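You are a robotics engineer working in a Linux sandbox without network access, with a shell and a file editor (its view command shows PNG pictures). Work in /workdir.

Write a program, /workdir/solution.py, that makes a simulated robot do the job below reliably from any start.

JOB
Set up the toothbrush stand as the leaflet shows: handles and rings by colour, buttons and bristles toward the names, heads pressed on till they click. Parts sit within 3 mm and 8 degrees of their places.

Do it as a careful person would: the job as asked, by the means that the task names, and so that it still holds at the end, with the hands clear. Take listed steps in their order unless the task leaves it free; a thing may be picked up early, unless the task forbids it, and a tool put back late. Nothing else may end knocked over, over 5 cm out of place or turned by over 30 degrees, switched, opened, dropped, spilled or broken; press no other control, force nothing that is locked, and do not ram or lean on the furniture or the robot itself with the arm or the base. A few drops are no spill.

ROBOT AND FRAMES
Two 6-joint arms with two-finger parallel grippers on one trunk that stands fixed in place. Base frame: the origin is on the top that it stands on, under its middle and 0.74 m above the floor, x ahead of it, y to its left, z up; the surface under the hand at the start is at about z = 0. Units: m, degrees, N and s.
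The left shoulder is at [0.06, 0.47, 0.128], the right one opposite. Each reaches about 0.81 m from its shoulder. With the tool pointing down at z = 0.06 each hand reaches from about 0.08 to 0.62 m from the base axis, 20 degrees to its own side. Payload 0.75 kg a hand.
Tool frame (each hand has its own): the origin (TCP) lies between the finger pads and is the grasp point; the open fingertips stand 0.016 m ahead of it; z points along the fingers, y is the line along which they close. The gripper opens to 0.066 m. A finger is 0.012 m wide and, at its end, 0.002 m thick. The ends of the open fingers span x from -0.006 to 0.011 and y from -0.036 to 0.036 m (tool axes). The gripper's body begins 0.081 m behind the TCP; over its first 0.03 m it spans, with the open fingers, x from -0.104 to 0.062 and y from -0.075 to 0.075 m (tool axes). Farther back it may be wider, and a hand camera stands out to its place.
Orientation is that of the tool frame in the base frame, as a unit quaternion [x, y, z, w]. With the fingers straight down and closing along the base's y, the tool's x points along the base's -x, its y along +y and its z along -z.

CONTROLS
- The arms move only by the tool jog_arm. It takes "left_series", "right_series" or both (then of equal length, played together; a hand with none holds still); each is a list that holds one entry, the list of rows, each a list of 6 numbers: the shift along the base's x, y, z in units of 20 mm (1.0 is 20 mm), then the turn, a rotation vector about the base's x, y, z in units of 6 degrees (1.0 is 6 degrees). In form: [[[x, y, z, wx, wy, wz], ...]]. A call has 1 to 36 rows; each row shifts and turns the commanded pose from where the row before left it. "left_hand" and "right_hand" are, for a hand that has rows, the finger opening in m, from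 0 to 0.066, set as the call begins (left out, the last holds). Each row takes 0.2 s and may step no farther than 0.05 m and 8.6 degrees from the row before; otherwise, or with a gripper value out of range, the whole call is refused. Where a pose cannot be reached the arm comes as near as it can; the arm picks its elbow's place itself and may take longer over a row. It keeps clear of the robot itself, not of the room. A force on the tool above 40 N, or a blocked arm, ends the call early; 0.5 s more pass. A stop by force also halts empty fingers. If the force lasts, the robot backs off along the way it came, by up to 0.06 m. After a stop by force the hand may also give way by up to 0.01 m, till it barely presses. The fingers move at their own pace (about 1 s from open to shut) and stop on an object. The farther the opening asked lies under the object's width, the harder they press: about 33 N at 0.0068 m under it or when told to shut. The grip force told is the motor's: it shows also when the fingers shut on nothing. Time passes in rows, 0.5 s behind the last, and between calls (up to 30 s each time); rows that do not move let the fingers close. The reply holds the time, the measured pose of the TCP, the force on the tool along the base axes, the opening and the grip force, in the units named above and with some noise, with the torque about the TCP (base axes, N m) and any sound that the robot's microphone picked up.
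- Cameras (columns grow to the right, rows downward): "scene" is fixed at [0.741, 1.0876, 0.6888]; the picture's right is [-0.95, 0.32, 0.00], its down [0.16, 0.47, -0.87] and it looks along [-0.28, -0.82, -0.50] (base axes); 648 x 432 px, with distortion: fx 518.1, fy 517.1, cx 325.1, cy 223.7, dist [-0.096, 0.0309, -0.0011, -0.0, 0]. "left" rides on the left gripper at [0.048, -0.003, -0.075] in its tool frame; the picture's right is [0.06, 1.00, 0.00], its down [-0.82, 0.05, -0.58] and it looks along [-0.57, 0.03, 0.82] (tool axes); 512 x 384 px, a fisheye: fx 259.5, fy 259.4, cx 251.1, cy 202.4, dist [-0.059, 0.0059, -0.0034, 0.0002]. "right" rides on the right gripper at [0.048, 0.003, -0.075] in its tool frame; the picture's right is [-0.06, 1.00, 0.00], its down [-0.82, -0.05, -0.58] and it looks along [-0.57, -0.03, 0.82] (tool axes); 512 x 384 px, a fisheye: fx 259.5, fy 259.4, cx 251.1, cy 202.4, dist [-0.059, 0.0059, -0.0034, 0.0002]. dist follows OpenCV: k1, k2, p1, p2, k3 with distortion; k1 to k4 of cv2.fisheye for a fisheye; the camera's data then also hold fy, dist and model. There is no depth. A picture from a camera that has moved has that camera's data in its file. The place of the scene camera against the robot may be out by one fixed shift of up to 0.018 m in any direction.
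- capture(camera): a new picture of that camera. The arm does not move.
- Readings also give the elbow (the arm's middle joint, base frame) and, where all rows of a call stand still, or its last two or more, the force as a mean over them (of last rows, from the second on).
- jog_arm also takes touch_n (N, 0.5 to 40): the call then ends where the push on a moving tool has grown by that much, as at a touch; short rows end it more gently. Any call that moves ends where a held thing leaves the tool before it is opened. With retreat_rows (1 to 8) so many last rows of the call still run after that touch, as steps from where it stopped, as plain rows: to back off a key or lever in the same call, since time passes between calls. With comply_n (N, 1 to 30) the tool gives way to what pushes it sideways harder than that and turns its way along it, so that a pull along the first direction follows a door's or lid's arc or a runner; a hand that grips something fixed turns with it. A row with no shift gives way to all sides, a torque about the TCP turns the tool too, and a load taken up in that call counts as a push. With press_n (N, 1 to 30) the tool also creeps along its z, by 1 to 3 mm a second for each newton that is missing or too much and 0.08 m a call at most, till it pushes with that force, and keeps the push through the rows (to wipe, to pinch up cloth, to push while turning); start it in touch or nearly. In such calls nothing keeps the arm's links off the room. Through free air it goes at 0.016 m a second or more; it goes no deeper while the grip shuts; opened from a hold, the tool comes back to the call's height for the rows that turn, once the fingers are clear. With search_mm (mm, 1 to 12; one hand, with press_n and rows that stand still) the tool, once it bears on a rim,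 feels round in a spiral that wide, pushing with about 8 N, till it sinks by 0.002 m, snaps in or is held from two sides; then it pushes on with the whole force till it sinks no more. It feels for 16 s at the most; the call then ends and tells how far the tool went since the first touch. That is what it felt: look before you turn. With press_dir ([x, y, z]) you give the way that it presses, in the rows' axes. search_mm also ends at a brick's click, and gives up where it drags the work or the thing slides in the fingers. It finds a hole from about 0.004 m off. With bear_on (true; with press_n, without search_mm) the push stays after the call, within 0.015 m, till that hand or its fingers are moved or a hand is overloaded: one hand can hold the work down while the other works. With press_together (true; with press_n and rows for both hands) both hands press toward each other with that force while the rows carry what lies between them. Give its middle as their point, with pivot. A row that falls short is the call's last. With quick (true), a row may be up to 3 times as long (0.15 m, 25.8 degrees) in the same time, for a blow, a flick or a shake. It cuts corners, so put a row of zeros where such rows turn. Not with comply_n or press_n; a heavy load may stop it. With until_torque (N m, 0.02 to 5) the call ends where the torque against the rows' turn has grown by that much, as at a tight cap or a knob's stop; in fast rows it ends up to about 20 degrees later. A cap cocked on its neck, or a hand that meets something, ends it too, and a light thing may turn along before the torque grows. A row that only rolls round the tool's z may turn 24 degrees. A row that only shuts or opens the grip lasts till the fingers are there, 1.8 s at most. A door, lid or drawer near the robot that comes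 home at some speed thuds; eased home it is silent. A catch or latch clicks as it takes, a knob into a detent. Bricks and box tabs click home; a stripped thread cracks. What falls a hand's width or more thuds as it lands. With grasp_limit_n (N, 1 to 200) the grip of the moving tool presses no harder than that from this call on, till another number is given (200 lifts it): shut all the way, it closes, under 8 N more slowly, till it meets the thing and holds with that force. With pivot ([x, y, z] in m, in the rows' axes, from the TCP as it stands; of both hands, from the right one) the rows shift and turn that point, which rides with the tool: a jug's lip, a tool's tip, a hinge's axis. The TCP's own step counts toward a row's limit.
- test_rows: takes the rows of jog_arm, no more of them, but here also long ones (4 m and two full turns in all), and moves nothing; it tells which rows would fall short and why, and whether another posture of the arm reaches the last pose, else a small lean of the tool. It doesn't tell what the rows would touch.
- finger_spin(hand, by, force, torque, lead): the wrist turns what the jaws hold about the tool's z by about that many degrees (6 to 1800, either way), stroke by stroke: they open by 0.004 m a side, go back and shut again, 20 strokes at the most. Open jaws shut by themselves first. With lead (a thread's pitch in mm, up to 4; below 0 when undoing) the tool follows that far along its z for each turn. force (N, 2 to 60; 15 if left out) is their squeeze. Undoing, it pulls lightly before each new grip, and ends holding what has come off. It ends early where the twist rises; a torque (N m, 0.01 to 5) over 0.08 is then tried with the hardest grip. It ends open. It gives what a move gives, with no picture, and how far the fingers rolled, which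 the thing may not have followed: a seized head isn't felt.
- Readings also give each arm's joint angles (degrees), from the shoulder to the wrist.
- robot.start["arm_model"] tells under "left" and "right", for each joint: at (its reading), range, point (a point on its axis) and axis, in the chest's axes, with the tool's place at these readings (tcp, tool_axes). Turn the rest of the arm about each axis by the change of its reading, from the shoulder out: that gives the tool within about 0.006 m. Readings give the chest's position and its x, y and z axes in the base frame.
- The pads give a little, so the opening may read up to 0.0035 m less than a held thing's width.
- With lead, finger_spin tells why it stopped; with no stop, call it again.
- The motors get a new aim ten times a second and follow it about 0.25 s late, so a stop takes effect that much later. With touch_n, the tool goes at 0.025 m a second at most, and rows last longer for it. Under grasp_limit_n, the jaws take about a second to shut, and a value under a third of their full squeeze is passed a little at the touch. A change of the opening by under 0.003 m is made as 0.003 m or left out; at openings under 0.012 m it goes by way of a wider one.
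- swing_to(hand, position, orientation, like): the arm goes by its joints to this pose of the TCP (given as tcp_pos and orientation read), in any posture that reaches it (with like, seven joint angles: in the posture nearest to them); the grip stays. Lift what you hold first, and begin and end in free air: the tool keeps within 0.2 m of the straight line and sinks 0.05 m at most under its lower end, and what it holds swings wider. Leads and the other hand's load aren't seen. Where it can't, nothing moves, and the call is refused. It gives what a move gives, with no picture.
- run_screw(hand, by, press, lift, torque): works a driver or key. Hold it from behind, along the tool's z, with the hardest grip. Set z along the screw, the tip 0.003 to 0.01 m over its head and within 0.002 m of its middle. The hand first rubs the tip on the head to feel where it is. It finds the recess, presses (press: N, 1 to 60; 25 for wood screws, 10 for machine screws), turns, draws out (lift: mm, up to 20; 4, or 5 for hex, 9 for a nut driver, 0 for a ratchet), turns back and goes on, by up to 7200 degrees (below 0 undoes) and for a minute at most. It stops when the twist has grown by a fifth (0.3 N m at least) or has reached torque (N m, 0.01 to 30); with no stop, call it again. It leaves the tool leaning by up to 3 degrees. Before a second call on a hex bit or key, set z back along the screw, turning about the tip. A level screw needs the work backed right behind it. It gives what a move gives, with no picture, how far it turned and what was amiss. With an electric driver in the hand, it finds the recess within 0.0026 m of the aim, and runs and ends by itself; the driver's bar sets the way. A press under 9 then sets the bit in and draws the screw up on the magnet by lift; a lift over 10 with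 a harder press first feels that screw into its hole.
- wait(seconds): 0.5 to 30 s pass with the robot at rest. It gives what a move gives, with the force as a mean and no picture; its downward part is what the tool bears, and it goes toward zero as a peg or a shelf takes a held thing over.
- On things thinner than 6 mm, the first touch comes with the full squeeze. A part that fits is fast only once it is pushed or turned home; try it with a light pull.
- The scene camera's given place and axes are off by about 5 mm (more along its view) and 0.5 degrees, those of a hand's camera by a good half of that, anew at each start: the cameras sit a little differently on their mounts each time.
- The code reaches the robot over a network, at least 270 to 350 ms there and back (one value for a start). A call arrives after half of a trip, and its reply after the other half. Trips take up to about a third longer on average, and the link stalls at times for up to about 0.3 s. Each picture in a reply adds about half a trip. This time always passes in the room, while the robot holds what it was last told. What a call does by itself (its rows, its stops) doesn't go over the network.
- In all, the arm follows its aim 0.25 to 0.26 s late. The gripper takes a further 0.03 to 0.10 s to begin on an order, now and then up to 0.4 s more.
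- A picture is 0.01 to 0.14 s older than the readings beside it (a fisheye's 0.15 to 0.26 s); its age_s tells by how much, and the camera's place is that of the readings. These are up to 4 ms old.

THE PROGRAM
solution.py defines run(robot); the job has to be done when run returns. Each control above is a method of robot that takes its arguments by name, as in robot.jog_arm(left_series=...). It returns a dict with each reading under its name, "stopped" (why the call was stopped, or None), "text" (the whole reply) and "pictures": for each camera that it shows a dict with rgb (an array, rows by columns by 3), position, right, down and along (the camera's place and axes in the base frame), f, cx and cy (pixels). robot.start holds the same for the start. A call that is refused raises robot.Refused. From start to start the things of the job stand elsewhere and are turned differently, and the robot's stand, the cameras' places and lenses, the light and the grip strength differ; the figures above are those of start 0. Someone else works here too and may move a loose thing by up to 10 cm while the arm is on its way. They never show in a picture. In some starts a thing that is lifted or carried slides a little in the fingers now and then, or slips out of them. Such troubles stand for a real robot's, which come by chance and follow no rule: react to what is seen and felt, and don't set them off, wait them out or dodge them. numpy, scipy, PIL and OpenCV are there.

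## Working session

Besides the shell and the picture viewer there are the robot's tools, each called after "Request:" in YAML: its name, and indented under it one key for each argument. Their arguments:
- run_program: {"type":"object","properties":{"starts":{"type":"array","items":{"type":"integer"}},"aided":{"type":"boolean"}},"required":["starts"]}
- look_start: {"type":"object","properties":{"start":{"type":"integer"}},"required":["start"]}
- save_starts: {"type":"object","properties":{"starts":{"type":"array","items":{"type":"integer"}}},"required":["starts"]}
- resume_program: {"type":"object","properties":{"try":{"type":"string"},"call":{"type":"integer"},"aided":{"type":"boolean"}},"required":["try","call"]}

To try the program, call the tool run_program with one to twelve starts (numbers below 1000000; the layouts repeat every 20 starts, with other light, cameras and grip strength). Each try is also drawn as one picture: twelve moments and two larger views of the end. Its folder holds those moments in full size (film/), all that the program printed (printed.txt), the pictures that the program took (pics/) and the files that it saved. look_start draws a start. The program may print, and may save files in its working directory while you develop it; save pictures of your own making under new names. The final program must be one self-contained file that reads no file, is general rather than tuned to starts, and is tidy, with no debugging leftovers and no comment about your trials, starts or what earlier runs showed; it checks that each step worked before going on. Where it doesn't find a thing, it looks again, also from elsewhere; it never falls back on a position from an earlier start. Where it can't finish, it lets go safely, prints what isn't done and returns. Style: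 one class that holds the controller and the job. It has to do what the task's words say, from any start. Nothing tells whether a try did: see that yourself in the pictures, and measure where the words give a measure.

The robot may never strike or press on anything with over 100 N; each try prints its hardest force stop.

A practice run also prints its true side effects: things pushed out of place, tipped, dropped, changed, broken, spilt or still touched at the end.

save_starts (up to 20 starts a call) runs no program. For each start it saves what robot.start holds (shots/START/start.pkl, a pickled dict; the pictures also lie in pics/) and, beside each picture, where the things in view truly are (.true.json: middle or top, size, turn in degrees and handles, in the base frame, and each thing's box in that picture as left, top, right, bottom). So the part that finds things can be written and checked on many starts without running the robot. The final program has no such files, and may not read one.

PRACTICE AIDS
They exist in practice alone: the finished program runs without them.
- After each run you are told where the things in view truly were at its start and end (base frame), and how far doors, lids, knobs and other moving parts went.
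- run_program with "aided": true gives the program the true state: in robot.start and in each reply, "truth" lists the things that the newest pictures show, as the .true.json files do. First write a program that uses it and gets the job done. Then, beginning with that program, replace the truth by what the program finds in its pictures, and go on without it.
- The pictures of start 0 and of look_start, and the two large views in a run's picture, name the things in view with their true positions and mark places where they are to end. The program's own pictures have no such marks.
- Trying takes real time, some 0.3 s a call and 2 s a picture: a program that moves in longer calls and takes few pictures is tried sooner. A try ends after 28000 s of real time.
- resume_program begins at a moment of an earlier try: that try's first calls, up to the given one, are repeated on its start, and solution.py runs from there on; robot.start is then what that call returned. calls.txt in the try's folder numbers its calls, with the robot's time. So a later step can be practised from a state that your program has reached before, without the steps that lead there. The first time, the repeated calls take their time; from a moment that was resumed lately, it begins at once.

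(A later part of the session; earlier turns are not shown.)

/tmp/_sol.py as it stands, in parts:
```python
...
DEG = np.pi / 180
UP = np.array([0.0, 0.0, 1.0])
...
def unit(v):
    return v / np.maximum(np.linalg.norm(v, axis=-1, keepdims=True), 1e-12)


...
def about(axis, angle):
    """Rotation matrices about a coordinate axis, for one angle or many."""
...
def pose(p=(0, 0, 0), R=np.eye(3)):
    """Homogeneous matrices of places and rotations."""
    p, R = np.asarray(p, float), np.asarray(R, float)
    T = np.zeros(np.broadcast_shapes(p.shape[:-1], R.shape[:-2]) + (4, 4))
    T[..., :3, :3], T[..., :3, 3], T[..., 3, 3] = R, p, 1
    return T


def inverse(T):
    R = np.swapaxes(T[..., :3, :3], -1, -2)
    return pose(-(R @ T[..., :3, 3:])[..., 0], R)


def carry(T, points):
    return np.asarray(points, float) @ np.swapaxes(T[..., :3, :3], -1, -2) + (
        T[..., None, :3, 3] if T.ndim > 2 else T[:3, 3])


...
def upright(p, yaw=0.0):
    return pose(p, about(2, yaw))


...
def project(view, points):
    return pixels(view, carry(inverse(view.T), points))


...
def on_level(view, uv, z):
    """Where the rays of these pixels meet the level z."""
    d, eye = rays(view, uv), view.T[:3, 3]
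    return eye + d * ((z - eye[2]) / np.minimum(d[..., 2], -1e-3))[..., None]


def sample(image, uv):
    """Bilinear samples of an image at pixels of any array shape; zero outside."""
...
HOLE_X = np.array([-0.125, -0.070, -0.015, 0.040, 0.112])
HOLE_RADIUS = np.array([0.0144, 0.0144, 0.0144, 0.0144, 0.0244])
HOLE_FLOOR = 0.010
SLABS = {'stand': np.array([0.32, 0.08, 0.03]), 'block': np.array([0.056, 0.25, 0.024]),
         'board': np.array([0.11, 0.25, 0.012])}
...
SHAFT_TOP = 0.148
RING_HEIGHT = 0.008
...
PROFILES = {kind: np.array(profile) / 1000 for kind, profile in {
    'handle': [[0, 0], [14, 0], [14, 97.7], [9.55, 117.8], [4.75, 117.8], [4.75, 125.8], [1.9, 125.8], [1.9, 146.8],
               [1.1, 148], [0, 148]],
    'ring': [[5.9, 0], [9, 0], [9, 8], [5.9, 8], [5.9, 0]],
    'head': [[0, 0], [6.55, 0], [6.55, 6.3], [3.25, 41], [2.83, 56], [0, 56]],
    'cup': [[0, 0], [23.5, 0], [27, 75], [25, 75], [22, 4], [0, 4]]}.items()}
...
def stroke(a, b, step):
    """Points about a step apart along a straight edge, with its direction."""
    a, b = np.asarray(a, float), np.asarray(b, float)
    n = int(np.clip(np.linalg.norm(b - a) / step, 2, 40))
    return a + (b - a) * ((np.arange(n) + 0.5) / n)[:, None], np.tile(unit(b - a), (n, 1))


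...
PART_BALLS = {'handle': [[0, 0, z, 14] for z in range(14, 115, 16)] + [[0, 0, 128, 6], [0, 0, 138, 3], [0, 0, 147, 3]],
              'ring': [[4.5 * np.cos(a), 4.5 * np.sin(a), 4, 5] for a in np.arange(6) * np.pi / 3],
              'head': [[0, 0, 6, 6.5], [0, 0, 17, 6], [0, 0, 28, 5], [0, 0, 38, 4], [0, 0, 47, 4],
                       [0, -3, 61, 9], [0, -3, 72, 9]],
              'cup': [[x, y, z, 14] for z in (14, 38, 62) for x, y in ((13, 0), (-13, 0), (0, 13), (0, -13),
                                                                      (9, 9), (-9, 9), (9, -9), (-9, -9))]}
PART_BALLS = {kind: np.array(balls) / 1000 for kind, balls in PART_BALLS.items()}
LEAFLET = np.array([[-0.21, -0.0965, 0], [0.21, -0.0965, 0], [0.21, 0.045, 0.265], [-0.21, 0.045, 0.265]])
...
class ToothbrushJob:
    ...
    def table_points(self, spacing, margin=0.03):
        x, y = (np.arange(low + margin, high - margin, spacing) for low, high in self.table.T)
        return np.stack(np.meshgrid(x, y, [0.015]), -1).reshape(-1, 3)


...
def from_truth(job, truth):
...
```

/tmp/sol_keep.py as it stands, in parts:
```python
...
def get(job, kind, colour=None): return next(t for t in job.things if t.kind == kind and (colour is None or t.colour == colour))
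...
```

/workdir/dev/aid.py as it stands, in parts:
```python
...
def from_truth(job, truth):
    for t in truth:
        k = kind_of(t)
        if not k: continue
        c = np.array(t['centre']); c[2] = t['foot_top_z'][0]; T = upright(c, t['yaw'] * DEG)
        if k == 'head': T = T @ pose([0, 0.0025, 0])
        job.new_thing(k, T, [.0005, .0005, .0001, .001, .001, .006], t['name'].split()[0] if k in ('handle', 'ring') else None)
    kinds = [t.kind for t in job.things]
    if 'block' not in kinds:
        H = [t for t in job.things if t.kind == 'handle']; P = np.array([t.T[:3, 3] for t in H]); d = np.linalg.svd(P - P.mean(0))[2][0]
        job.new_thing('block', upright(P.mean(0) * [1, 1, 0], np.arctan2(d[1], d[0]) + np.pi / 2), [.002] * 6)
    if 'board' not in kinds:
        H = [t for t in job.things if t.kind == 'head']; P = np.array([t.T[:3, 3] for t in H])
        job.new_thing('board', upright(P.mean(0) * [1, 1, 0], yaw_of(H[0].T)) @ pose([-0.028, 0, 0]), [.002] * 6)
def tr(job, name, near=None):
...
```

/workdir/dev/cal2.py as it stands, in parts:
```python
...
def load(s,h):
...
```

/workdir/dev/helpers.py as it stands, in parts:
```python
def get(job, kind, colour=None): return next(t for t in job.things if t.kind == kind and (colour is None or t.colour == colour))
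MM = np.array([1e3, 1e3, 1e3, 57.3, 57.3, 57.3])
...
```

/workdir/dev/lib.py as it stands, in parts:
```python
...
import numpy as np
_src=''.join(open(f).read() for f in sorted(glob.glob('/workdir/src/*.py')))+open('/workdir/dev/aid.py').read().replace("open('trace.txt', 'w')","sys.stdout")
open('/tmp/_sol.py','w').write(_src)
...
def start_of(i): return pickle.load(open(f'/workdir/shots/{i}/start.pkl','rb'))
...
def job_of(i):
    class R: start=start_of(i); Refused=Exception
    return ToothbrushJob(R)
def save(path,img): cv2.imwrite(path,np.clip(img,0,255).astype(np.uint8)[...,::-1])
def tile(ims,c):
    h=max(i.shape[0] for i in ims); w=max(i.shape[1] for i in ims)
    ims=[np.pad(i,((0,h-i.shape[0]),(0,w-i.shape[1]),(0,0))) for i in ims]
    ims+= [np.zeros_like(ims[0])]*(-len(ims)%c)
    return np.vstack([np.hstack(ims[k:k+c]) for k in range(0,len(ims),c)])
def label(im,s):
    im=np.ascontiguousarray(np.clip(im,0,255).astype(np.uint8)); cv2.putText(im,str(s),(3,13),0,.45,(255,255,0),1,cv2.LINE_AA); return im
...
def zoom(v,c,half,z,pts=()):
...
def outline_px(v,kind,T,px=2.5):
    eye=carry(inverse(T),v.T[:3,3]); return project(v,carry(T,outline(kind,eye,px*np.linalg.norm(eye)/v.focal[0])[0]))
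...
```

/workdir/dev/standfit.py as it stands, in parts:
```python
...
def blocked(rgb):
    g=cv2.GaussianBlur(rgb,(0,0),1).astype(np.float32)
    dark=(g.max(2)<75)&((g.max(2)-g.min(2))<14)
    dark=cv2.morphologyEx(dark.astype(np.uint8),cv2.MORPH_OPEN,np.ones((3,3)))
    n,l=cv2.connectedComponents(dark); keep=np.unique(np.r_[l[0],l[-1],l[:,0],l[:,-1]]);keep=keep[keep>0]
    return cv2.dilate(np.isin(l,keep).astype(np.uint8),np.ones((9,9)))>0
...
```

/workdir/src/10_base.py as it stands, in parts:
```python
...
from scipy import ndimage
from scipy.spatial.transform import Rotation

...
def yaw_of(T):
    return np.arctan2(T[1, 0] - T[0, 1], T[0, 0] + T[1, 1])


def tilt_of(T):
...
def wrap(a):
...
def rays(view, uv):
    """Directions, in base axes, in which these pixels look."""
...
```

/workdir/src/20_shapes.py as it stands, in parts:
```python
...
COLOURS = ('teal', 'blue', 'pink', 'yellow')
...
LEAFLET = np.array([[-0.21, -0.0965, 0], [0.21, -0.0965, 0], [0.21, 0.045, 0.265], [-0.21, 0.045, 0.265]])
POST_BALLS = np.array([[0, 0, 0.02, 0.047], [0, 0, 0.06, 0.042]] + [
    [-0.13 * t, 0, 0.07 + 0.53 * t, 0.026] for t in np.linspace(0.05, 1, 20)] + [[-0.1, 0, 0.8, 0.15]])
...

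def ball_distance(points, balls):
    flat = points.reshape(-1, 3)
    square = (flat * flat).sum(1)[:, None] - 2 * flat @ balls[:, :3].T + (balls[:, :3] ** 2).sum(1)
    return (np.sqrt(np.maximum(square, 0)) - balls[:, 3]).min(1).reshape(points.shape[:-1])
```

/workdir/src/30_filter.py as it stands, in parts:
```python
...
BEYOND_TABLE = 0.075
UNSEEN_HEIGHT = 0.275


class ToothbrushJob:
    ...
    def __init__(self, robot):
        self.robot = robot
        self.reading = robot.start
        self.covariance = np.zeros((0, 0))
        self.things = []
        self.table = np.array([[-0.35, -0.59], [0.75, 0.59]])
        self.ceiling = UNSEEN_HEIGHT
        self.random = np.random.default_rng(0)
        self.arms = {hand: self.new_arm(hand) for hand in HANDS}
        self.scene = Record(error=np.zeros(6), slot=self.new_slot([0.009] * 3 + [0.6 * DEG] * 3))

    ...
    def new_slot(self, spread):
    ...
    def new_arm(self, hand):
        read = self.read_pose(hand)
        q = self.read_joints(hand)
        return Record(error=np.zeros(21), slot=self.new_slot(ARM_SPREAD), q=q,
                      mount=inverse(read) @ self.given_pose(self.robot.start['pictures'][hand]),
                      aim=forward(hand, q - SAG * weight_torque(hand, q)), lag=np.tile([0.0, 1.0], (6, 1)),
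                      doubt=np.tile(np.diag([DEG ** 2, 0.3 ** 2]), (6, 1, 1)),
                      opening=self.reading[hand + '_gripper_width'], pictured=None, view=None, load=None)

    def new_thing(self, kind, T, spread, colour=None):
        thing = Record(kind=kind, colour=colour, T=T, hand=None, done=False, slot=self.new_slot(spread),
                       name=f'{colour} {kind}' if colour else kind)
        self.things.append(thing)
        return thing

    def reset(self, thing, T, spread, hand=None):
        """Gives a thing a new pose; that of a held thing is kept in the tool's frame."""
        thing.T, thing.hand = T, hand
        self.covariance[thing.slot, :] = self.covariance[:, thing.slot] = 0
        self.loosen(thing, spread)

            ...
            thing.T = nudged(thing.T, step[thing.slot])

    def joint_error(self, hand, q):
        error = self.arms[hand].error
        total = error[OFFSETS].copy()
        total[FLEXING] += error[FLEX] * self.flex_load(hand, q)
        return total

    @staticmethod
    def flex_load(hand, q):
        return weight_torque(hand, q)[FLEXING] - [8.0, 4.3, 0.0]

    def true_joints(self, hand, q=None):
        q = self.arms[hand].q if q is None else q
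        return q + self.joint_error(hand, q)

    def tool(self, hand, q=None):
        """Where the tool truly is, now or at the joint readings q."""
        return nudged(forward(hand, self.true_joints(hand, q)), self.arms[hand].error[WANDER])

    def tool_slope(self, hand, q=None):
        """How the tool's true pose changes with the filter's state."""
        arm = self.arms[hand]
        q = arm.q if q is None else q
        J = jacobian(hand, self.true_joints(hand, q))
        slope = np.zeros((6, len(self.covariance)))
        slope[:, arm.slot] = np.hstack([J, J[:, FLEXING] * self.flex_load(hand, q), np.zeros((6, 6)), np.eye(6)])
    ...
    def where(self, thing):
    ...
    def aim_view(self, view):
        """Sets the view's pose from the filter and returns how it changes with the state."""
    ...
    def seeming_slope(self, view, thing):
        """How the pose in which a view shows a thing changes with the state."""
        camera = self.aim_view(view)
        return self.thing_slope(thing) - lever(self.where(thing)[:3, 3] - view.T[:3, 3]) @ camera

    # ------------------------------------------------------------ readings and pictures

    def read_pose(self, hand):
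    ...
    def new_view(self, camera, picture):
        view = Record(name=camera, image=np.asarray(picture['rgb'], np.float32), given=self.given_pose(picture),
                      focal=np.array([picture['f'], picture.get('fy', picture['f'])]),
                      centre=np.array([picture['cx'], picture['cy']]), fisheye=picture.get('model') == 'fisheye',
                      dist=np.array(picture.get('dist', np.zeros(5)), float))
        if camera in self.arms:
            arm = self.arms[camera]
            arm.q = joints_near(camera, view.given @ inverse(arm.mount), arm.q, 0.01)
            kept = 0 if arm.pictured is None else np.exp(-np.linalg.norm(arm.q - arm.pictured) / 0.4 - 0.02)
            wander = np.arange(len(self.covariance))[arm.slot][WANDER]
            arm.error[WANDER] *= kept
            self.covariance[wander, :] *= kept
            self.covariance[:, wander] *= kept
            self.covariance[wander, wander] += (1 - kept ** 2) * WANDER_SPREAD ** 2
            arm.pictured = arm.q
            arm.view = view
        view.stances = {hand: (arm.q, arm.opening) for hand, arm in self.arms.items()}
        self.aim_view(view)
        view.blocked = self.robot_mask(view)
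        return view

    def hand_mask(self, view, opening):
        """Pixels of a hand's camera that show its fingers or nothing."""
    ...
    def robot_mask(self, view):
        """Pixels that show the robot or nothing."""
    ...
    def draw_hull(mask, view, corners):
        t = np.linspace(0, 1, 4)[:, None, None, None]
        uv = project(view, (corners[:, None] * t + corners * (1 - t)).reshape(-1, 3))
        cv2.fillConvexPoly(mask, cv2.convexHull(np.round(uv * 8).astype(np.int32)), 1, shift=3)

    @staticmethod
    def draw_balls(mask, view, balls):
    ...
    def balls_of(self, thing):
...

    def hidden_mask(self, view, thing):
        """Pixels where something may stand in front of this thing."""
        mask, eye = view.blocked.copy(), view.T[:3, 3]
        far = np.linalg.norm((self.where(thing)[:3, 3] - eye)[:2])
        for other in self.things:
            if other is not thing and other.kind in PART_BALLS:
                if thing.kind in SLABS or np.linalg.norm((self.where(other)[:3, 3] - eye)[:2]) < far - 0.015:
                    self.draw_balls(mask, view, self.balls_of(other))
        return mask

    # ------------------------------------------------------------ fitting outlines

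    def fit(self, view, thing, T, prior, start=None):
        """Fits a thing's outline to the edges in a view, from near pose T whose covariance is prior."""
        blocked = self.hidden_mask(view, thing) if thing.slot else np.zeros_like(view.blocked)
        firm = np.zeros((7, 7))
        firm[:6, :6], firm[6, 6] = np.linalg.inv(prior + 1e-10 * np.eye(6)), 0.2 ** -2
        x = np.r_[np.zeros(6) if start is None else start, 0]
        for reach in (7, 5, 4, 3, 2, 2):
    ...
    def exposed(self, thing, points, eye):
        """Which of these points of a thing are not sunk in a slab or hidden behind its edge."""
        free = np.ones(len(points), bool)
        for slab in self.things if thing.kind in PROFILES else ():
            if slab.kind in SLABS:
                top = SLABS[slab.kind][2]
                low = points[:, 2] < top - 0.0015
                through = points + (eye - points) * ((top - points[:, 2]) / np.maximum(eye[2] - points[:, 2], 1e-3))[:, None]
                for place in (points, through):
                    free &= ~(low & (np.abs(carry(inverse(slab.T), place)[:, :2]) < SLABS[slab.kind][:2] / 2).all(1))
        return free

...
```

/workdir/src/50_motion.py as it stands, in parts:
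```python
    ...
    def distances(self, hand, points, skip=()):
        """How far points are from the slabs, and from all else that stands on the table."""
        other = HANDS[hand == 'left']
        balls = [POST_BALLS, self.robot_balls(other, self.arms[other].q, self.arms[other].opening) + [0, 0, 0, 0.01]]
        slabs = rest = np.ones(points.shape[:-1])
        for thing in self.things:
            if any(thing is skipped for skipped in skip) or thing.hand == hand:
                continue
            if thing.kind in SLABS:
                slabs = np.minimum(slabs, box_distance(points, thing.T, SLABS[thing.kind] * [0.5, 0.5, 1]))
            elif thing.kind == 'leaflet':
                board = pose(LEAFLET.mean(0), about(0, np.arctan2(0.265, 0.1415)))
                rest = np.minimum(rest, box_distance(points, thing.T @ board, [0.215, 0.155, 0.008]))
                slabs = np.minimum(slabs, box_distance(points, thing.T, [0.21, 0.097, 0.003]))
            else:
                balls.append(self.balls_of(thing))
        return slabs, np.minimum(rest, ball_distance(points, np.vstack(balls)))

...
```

View /tmp/m.png

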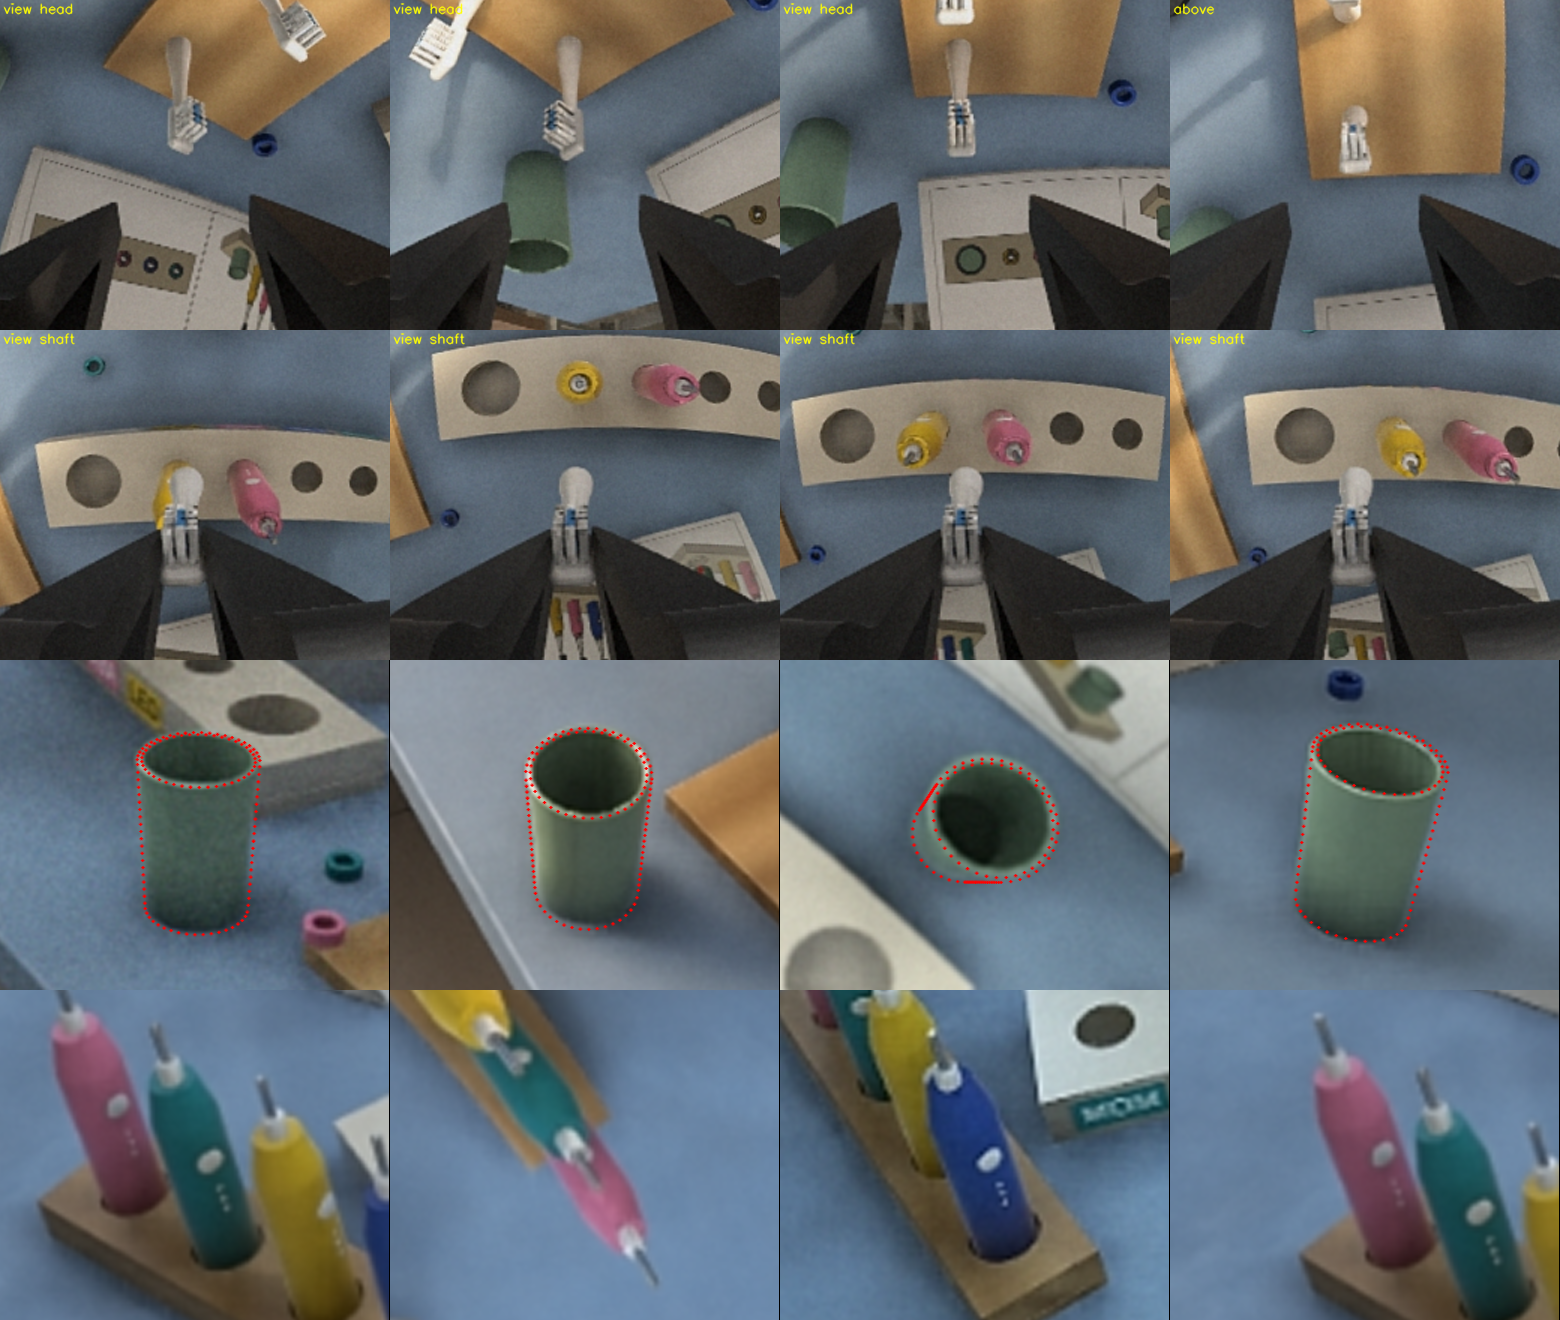

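```bash
cd /workdir && cat > src/25_colours.py <<'EOF'


# ---------------------------------------------------------------- colours and rough matching

# Each colour is a stretch, from washed out to full, in (log red/green, log blue/green), counted from the table's.
TABLE_BLUE = np.array([-0.16, 0.15])
HUES = {'table': [[-0.05, 0.05], [0.04, -0.05]], 'white': [[0.16, -0.16], [0.24, -0.28]],
        'wood': [[0.33, -0.42], [0.41, -0.58]], 'green': [[-0.01, -0.26], [-0.2, -0.48]],
        'teal': [[-0.26, -0.13], [-1.2, -0.12]], 'blue': [[-0.04, 0.23], [-0.35, 0.65]],
        'pink': [[0.36, -0.01], [0.85, 0.09]], 'yellow': [[0.3, -0.78], [0.36, -1.9]]}
HUE_OF = {'stand': 'white', 'leaflet': 'white', 'head': 'white', 'block': 'wood', 'board': 'wood', 'cup': 'green'}


def hue_charts():
    """For each colour, how much each cell of the colour plane belongs to it."""
    plane = np.stack(np.meshgrid(*[np.arange(-200, 200) / 100] * 2), -1)
    charts = []
    for a, b in np.array(list(HUES.values())):
        along = np.clip((plane - a) @ (b - a) / np.square(b - a).sum(), 0, 1)
        charts.append(-np.linalg.norm(plane - a - along[..., None] * (b - a), axis=-1) / 0.025)
    charts = np.exp(charts - np.max(charts, 0))
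    return dict(zip(HUES, (charts / charts.sum(0)).astype(np.float32)))


HUE_CHARTS = hue_charts()


def probe_rows(sides, foot, top):
    """Rows of (height, radius, margin inward, margin outward, angle round the line of sight)."""
    rows = [(*station, angle) for station in sides for angle in (0, 180)]
    rows += [(*station, sign * angle) for station, sign in ((foot, -1), (top, 1)) for angle in (35, 70, 110, 145)]
    return np.array(rows) * [0.001, 0.001, 0.001, 0.001, DEG]


PROBES = {'handle': probe_rows([(z, 14, 4, 4) for z in (8, 32, 50, 70, 85, 97)] + [(114, 10.3, 3, 3)],
                               (0, 14, 5, 4), (117, 9.5, 3, 4)),
          'ring': probe_rows([(1, 9, 1.7, 2), (7, 9, 1.7, 2)], (0, 9, 1.7, 2), (8, 9, 1.7, 2)),
          'head': probe_rows([(4, 6.5, 3, 3), (14, 5.8, 3, 3), (25, 4.8, 2.5, 3), (36, 3.7, 2.2, 3), (47, 3, 2, 4),
                              (62, 3, 2, 10), (74, 3, 2, 10)], (0, 6.5, 3, 4), (80, 2, 2, 9)),
          'cup': probe_rows([(8, 24, 7, 6), (28, 25, 7, 6), (48, 26, 7, 6), (68, 27, 7, 6)], (0, 23.5, 7, 6), (75, 27, 7, 6))}
LENGTH = {'handle': SHAFT_TOP, 'ring': RING_HEIGHT, 'head': 0.08, 'cup': 0.075}
SEATS = {'stand': np.c_[HOLE_X, np.zeros(5), np.full(5, HOLE_FLOOR)],
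         'block': np.array([[0, y, 0.006] for y in (-0.09, -0.03, 0.03, 0.09)]),
         'board': np.array([[0.028, y, 0.012] for y in (-0.09, -0.03, 0.03, 0.09)])}


def flat_probes(kind, eye, margin):
    """Pairs of points within and without the outline of a slab or the leaflet, seen from eyes in its frame."""
    size = SLABS.get(kind)
    corners = LEAFLET if size is None else np.array([[-1, -1, 2], [1, -1, 2], [1, 1, 2], [-1, 1, 2]]) * size / 2
    inner, outer = [], []
    for a, b, c in zip(corners, np.roll(corners, -1, 0), np.roll(corners, -2, 0)):
        points, outward = stroke(a, b, 0.035)[0], unit(b - c)
        facing = ((eye - a) @ outward > 0) * (size is not None)
        inner.append(points - margin * outward)
        outer.append(points + margin * outward - facing[:, None, None] * a[2] * UP)
    for x, radius in zip(HOLE_X, HOLE_RADIUS) if kind == 'stand' else ():
        radial = np.array([[1, 0, 0], [-1, 0, 0], [0, 1, 0], [0, -1, 0]])
        inner.append([x, 0, size[2]] + (radius + 0.006) * radial)
        outer.append(np.tile([x, 0, size[2]] + (radius - 0.007) * radial, (len(eye), 1, 1)))
    return np.vstack(inner), np.concatenate(outer, 1)


def probes(kind, T, view, widen):
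    """Pairs of points just within and just without the outline that a view would show at poses T."""
    eye = view.T[:3, 3]
    if kind not in PROBES:
        local = (inverse(T) @ np.r_[eye, 1])[:, :3]
        return [carry(T, points) for points in flat_probes(kind, local, 0.007 * widen)]
    z, radius, inward, outward, angle = PROBES[kind].T[..., None]
    axis = T[:, None, :3, 2]
    centres = T[:, None, :3, 3] + z * axis
    ray = centres - eye
    side = unit(np.cross(axis + 1e-4, ray))
    out = np.cos(angle) * side + np.sin(angle) * unit(np.cross(ray, side))
    rim = centres + radius * unit(out - axis * (out * axis).sum(-1, keepdims=True))
    pixel = np.linalg.norm(ray, axis=-1, keepdims=True) / view.focal[0]
    return rim - inward * out, rim + (widen * outward + pixel) * out


def nudged_many(T, d):
    return pose(T[:3, 3] + d[:, :3], Rotation.from_rotvec(d[:, 3:]).as_matrix() @ T[:3, :3])
EOF
cat > src/40_finding.py <<'EOF'

    # ------------------------------------------------------------ finding things by their colour

    def sort_colours(self, view):
        """Finds how much each pixel looks like each colour, with the table as the standard."""
        camera = self.arms.get(view.name, self.scene)
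        log = np.log(view.image + 6)
        hue, view.light = log[..., [0, 2]] - log[..., 1:2], log.mean(2)
        uv = project(view, self.table_points(0.012) * [1, 1, 0])
        uv = uv[sample(1 - view.blocked.astype(np.float32), uv) > 0.9]
        hues, lights = sample(hue, uv), sample(view.light, uv)
        for reach in (0.15, 0.1, 0.07):
            blue = (np.linalg.norm(hues - camera.blue, axis=1) < reach) & (lights > 3.7)
            if blue.sum() > 60:
                camera.blue, camera.light = np.median(hues[blue], 0), np.median(lights[blue])
        cells = np.clip((hue - camera.blue) * 100 + 200, 0, 399).astype(np.float32)
        view.like = {name: cv2.remap(chart, cells, None, cv2.INTER_LINEAR) for name, chart in HUE_CHARTS.items()}
        view.like['white'] *= np.clip((view.light - camera.light + 0.8) / 0.3, 0, 1)

    def open_mask(self, view, thing):
        """One for the pixels that may show this thing, zero for those that something else accounts for."""
        mask = view.blocked.copy()
        for other in self.things:
            if other is thing or other.lost:
                continue
            if other.kind in PART_BALLS:
                if other.hue == thing.hue or thing.kind not in PART_BALLS or self.in_front(view, other, thing):
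                    self.draw_balls(mask, view, self.balls_of(other) + [0, 0, 0, 0.003 * (other.hue == thing.hue)])
            elif other.kind == 'leaflet':
                self.draw_hull(mask, view, carry(other.T, np.vstack([LEAFLET, LEAFLET[:2] * -1]) * [1.04, 1.06, 1.04]))
            elif other.hue == thing.hue or (other.kind == 'stand' and thing.kind == 'ring'):
                half = SLABS[other.kind] * [0.5, 0.5, 1] + 0.003
                box = np.array([[x, y, z] for x in (-1, 1) for y in (-1, 1) for z in (0, 1)]) * half
                if other.hue != thing.hue:
                    box = box[box[:, 1] < 0] if carry(inverse(other.T), view.T[:3, 3])[1] < -half[1] else box[:0]
                self.draw_hull(mask, view, carry(other.T, box))
        return 1 - mask.astype(np.float32)

    def in_front(self, view, one, other):
        far = [np.linalg.norm((self.where(thing)[:3, 3] - view.T[:3, 3])[:2]) for thing in (one, other)]
        return other.lost or far[0] < far[1] - 0.015

    def match(self, view, mask, thing, T, widen=1.0):
        """For poses T: the share of the outline that the view shows, and the share where it looks like the thing."""
        inner, outer = probes(thing.kind, T, view, widen)
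        within, without = project(view, inner), project(view, outer)
        shown = sample(mask, within) * self.exposed(thing, inner.reshape(-1, 3), view.T[:3, 3]).reshape(inner.shape[:-1])
        shown = shown * (0.3 + 0.7 * sample(mask, without))
        same = sample(view.like[thing.hue], without) * sample(mask, without)
        if thing.hue == 'white':
            same = same * np.clip(1.3 - np.abs(sample(view.light, within) - sample(view.light, without)) / 0.2, 0, 1)
        return shown.mean(1), (shown * sample(view.like[thing.hue], within) * (1 - same)).mean(1)

    def ground(self, points):
        """The height of what lies under these points."""
        height = np.zeros(points.shape[:-1])
        for slab in self.things:
            if slab.kind in SLABS and not slab.lost:
                local, size = carry(inverse(slab.T), points)[..., :2], SLABS[slab.kind]
                height[(np.abs(local) < size[:2] / 2).all(-1)] = size[2]
                for seat in SEATS[slab.kind]:
                    height[np.linalg.norm(local - seat[:2], axis=-1) < 0.008] = seat[2]
        return height

    def resting(self, kind, places):
        """The poses in which a thing rests, for rows of (x and y of its middle, yaw, tilt)."""
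        R = about(2, places[:, 2]) @ about(1, places[:, 3])
        T = pose(np.c_[places[:, :2], np.zeros(len(places))] - LENGTH.get(kind, 0) / 2 * R[..., 2], R)
        if kind in PROFILES:
            radius, z = PROFILES[kind][PROFILES[kind][:, 0] > 0.003].T
            centres = carry(T, z[:, None] * UP)
            low = centres + radius[:, None] * R[:, None, :, 0] * (places[:, 3, None, None] > 0)
            T[:, 2, 3] += (self.ground(low) - low[..., 2]).max(1)
        return T

    def seeds(self, thing, views, masks, n):
        """Places where a thing might be, going by the pixels of its colour."""
        random, kind, found = self.random, thing.kind, [np.zeros((0, 4))]
        for view, mask in zip(views, masks):
            v, u = np.nonzero(view.like[thing.hue] * mask > 0.5)
            if not len(u):
                continue
            chosen = random.integers(len(u), size=4 * n)
            tilt = random.choice([0, 90 * DEG, 50 * DEG], 4 * n, p=[0.5, 0.4, 0.1]) * (kind in PROFILES)
            places = np.c_[np.zeros((4 * n, 2)), random.uniform(-np.pi, np.pi, 4 * n), tilt]
            if kind in SLABS:
                spots = random.uniform([-0.5, -0.5, 1], [0.5, 0.5, 1], (4 * n, 3)) * SLABS[kind]
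            elif kind == 'leaflet':
                spots = LEAFLET[0] + random.uniform(0, 1, (4 * n, 2)) @ (LEAFLET[[1, 3]] - LEAFLET[0])
            else:
                spots = random.uniform(0.1, 0.8, (4 * n, 1)) * LENGTH[kind] * UP
            spots = carry(self.resting(kind, places), spots[:, None])[:, 0]
            level = spots[:, 2] + (kind in PROFILES) * random.uniform(0, 0.012, 4 * n)
            places[:, :2] = (on_level(view, np.c_[u[chosen], v[chosen]], level) - spots)[:, :2]
            found.append(places[self.on_table(places)][:n])
        for slab in self.things if kind in PROFILES else ():
            if slab.kind in SEATS:
                seats = carry(slab.T, np.vstack([SEATS[slab.kind], SEATS[slab.kind] * [-1, 1, 1]]))
                found.append(np.c_[seats[:, :2], np.zeros((len(seats), 2))])
        return np.vstack(found)

    def on_table(self, points, margin=0.0):
        return ((points[..., :2] > self.table[0] + margin) & (points[..., :2] < self.table[1] - margin)).all(-1)

    def search(self, thing, views):
        """The resting pose in which a thing best matches these views, and how well."""
        kind, random = thing.kind, self.random
        masks = [self.open_mask(view, thing) for view in views]
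        small = kind in PROFILES
        places = self.seeds(thing, views, masks, (1500 if small else 4000) // len(views))
        if not len(places):
            return None, 0.0
        step = np.array([0.008, 0.008, 0.4, 0.3] if small else [0.03, 0.03, 0.15, 0])
        for widen, kept in ((2.5, 60), (2, 40), (1.5, 25), (1, 15), (1, 8), (1, 4), (1, 1)):
            T = self.resting(kind, places)
            shown, alike = 0.15, 0.0
            for view, mask in zip(views, masks):
                weight = np.minimum(view.focal[0] / 500 / np.linalg.norm(T[:, :3, 3] - view.T[:3, 3], axis=1), 2) ** 2
                seen, matched = self.match(view, mask, thing, T, widen)
                shown, alike = shown + weight * seen, alike + weight * matched
            unusual = 0.04 * (places[:, 3] > 0) + 0.04 * ~np.isin(places[:, 3], (0, 90 * DEG))
            score = alike / shown * self.on_table(places) - unusual
            order = np.argsort(-score)[:kept]
            best = T[order[0]], score[order[0]]
            changed = np.repeat(places[order], 500 // kept, 0)
            changed[:, :3] += step[:3] * random.normal(size=(len(changed), 3)) * random.uniform(0.1, 1, (len(changed), 1))
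            changed[:, 2] += np.pi * (random.random(len(changed)) < 0.15)
            leaning = (changed[:, 3] > 0) & (random.random(len(changed)) < 0.4)
            changed[leaning, 3] = np.clip(changed[leaning, 3] + step[3] * random.normal(size=leaning.sum()), 0, 90 * DEG)
            places, step = np.vstack([places[order], changed]), step * 0.7
        return best

    def find_table(self, views):
        """Sets the bounds of the table to the rectangle in which the views show its blue."""
        grid = np.stack(np.meshgrid(np.arange(-0.6, 1.0, 0.01), np.arange(-1, 1, 0.01), [0], indexing='ij'), -1)[:, :, 0]
        blue = np.zeros(grid.shape[:2])
        for view in views:
            blue += sample((view.like['table'] - 0.3) * (1 - view.blocked), project(view, grid))
        spans = [slice(None), slice(50, 150)]
        for axis in (0, 1, 0, 1):
            sums = np.r_[0, np.cumsum(blue[:, spans[1]].sum(1) if axis == 0 else blue[spans[0]].sum(0))]
            end = np.argmax(sums - np.minimum.accumulate(sums))
            spans[axis] = slice(end - np.argmin(sums[end::-1]), max(end, 1))
        corners = grid[spans[0], spans[1]][[0, -1], [0, -1], :2]
        self.table = np.array([np.minimum(corners[0], BASES[0]), np.maximum(corners[1], BASES[1])])
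EOF
python3 - <<'EOF'
import re
p='/workdir/src/30_filter.py'; s=open(p).read()
s=s.replace("UNSEEN_HEIGHT = 0.275\n","UNSEEN_HEIGHT = 0.275\nBASES = np.array([[0.0, -0.59], [0.15, 0.59]])\n")
s=s.replace("self.scene = Record(error=np.zeros(6), slot=self.new_slot([0.009] * 3 + [0.6 * DEG] * 3))","self.scene = Record(error=np.zeros(6), slot=self.new_slot([0.009] * 3 + [0.6 * DEG] * 3), blue=TABLE_BLUE, light=4.9)")
s=s.replace("pictured=None, view=None, load=None)","pictured=None, view=None, load=None,\n                      blue=TABLE_BLUE, light=4.9)")
old=s[s.index("    def new_thing("):s.index("    def reset(")]
s=s.replace(old,'''    def new_thing(self, kind, colour=None):
        thing = Record(kind=kind, hue=colour or HUE_OF[kind], T=np.eye(4), hand=None, lost=True, done=False,
                       slot=self.new_slot(np.zeros(6)), name=f'{colour} {kind}' if colour else kind)
        self.things.append(thing)
        return thing

''')
s=s.replace("thing.T, thing.hand = T, hand\n","thing.T, thing.hand, thing.lost = T, hand, False\n")
s=s.replace("""        view.blocked = self.robot_mask(view)
        return view
""","""        view.blocked = self.robot_mask(view)
        self.sort_colours(view)
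        return view
""")
old=s[s.index("    def hidden_mask("):s.index("    # ------------------------------------------------------------ fitting outlines")]
s=s.replace(old,'''    def hidden_mask(self, view, thing):
        """Pixels where something may stand in front of this thing."""
        mask = view.blocked.copy()
        for other in self.things:
            if other is not thing and other.kind in PART_BALLS and not other.lost:
                if thing.kind in SLABS or self.in_front(view, other, thing):
                    self.draw_balls(mask, view, self.balls_of(other))
        return mask

''')
s=s.replace("            if slab.kind in SLABS:\n                top","            if slab.kind in SLABS and not slab.lost:\n                top")
s=s.replace("""        t = np.linspace(0, 1, 4)[:, None, None, None]
        uv = project(view, (corners[:, None] * t + corners * (1 - t)).reshape(-1, 3))
        cv2.fillConvexPoly(mask, cv2.convexHull(np.round(uv * 8).astype(np.int32)), 1, shift=3)
""","""        \"\"\"Draws the hull of these corners, as small triangles so that it bends with the lens.\"\"\"
        if len(corners):
            pass
""") if False else s
open(p,'w').write(s)
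p='/workdir/dev/aid.py'; s=open(p).read()
s=s.replace("job.new_thing(k, T, [.0005, .0005, .0001, .001, .001, .006], t['name'].split()[0] if k in ('handle', 'ring') else None)","job.reset(job.new_thing(k, t['name'].split()[0] if k in ('handle', 'ring') else None), T, [.0005, .0005, .0001, .001, .001, .006])")
s=s.replace("job.new_thing('block', upright(","job.reset(job.new_thing('block'), upright(").replace("job.new_thing('board', upright(","job.reset(job.new_thing('board'), upright(")
s=s.replace("t.colour == colour","t.hue == colour")
open(p,'w').write(s)
EOF
sed -n '/def draw_hull/,/^$/p' src/30_filter.py
```

```text
    def draw_hull(mask, view, corners):
        t = np.linspace(0, 1, 4)[:, None, None, None]
        uv = project(view, (corners[:, None] * t + corners * (1 - t)).reshape(-1, 3))
        cv2.fillConvexPoly(mask, cv2.convexHull(np.round(uv * 8).astype(np.int32)), 1, shift=3)
```

```bash
cd /workdir && python3 - <<'EOF'
p='/workdir/src/10_base.py'; s=open(p).read()
s=s.replace("from scipy.spatial.transform","from scipy.spatial import ConvexHull\nfrom scipy.spatial.transform")
open(p,'w').write(s)
p='/workdir/src/20_shapes.py'; s=open(p).read()
s=s.replace("POST_BALLS =","LEAFLET_BULK = np.vstack([LEAFLET, LEAFLET[:2] * [1, -1, 1]])\nPOST_BALLS =")
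s=s.replace("""def ball_distance(""",'''def box_corners(half):
    return np.array([[x, y, z] for x in (-1, 1) for y in (-1, 1) for z in (0, 1)]) * half


def solid_distance(points, corners):
    """A close lower bound of the distance from the convex hull of these corners."""
    bevels = [v for v in np.ndindex(3, 3, 2) if v != (1, 1, 0)]
    normals = np.vstack([ConvexHull(corners).equations[:, :3], unit(np.array(bevels) - [1.0, 1, 0])])
    return (points @ normals.T - (corners @ normals.T).max(0)).max(-1)


def ball_distance(''')
open(p,'w').write(s)
p='/workdir/src/30_filter.py'; s=open(p).read()
s=s.replace("""    @staticmethod
    def draw_balls(""",'''    @staticmethod
    def draw_solid(mask, view, corners):
        """Draws a large convex solid, by way of a coarse grid of rays."""
        planes = ConvexHull(carry(inverse(view.T), corners)).equations
        slope = view.grid @ planes[:, :3].T
        meets = -planes[:, 3] / np.where(slope == 0, 1e-9, slope)
        hit = np.where(slope < 0, meets, 0).max(-1).clip(0) < np.where(slope > 0, meets, np.inf).min(-1)
        mask |= cv2.resize(hit.astype(np.uint8), mask.shape[::-1], interpolation=cv2.INTER_LINEAR)

    @staticmethod
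    def draw_balls(''')
s=s.replace("""        self.aim_view(view)
        view.blocked = self.robot_mask(view)
        self.sort_colours""","""        self.aim_view(view)
        height, width = view.image.shape[:2]
        view.grid = rays(view, np.stack(np.meshgrid(np.arange(1.5, width, 4), np.arange(1.5, height, 4)), -1)) @ view.T[:3, :3]
        view.blocked = self.robot_mask(view)
        self.sort_colours""")
s=s.replace("""            if other is not thing and other.kind in PART_BALLS and not other.lost:
                if thing.kind in SLABS or self.in_front(view, other, thing):
                    self.draw_balls(mask, view, self.balls_of(other))
""","""            if other is not thing and not other.lost and (thing.kind in SLABS or self.in_front(view, other, thing)):
                if other.kind in PART_BALLS:
                    self.draw_balls(mask, view, self.balls_of(other))
                elif other.kind == 'leaflet' and self.in_front(view, other, thing):
                    self.draw_solid(mask, view, carry(other.T, LEAFLET_BULK))
""")
open(p,'w').write(s)
p='/workdir/src/40_finding.py'; s=open(p).read()
old=s[s.index("                self.draw_hull(mask, view, carry(other.T, np.vstack([LEAFLET"):s.index("        return 1 - mask.astype")]
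s=s.replace(old,'''                self.draw_solid(mask, view, carry(other.T, LEAFLET_BULK * [1.04, 1.08, 1.04]))
            elif other.hue == thing.hue:
                self.draw_solid(mask, view, carry(other.T, box_corners(SLABS[other.kind] * [0.5, 0.5, 1] + 0.003)))
            elif other.kind == 'stand' and thing.kind == 'ring' and carry(inverse(other.T), view.T[:3, 3])[1] < -0.04:
                self.draw_solid(mask, view, carry(other.T, box_corners([0.16, 0.003, 0.031]) - [0, 0.04, 0]))
''')
open(p,'w').write(s)
p='/workdir/src/50_motion.py'; s=open(p).read()
old=s[s.index("                board = pose(LEAFLET.mean(0)"):s.index("            else:\n                balls.append")]
s=s.replace(old,"                rest = np.minimum(rest, solid_distance(points, carry(thing.T, LEAFLET_BULK)) - 0.005)\n")
s=s.replace("or thing.hand == hand:","or thing.hand == hand or thing.lost:")
open(p,'w').write(s)
EOF
cat >> dev/lib.py <<'EOF'
LT=pickle.load(open('/workdir/dev/layouts.pkl','rb'))
def true_things(i):
    j=job_of(8); j.things=[]; from_truth(j,LT[i%20]); return j.things
def err(t,T,i):
    c=carry(T,[0,0,LENGTH.get(t.kind,0)/2]); L=[o for o in true_things(i) if o.name==t.name]
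    if not L: return 'tilt %.0f at %s (no truth)'%(tilt_of(T)/DEG,c.round(3))
    o=min(L,key=lambda o:np.linalg.norm((o.T[:3,3]-c)[:2])); y=wrap(yaw_of(T)-yaw_of(o.T))
    if t.kind in('block','board'): y=wrap(2*y)/2
    return '%.0fmm'%(np.linalg.norm((o.T[:3,3]-c)[:2])*1e3)+(' y%.0f'%(y/DEG) if t.kind not in PROFILES else ' t%.0f'%(tilt_of(T)/DEG)*(tilt_of(T)>0))
def draw_things(job,v,z=1):
    pts=[]
    for t in job.things:
        if t.lost: continue
        if t.kind=='leaflet': pts.append((project(v,carry(t.T,np.vstack([stroke(a,b,.01)[0] for a,b in zip(LEAFLET,np.roll(LEAFLET,1,0))]))),(255,0,0)))
        else: pts.append((outline_px(v,t.kind,job.where(t),4),(255,0,0) if t.kind in SLABS else (0,255,0)))
    h,w=v.image.shape[:2]; return zoom(v,(w/2,h/2),(w/2,h/2),z,pts)
EOF
cat > /tmp/a.py <<'EOF'
exec(open('/workdir/dev/lib.py').read())
ims=[]
for i in list(range(int(sys.argv[1]),int(sys.argv[2]))):
    job=job_of(i); v=job.new_view('scene',start_of(i)['pictures']['scene']); job.find_table([v]); t0=time.time(); out=[]
    for k,c in [('stand',None),('leaflet',None),('board',None),('block',None),('cup',None)]+[('handle',c) for c in COLOURS]:
        t=job.new_thing(k,c); T,s=job.search(t,[v]); out.append('%s %.2f %s'%(k[:3],s,err(t,T,i)[:10]))
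        if s>.3: job.reset(t,T,np.zeros(6))
    print(i,'%.1fs'%(time.time()-t0),' | '.join(out)); ims.append(label(draw_things(job,v,.6),i))
save('/tmp/m.png',tile(ims,4))
EOF
python3 /tmp/a.py 40 60
```

```text
Traceback (most recent call last):
  File "/tmp/a.py", line 6, in <module>
    t=job.new_thing(k,c); T,s=job.search(t,[v]); out.append('%s %.2f %s'%(k[:3],s,err(t,T,i)[:10]))
                                                                                  ~~~^^^^^^^
  File "<string>", line 87, in err
TypeError: can't multiply sequence by non-int of type 'numpy.bool'
```

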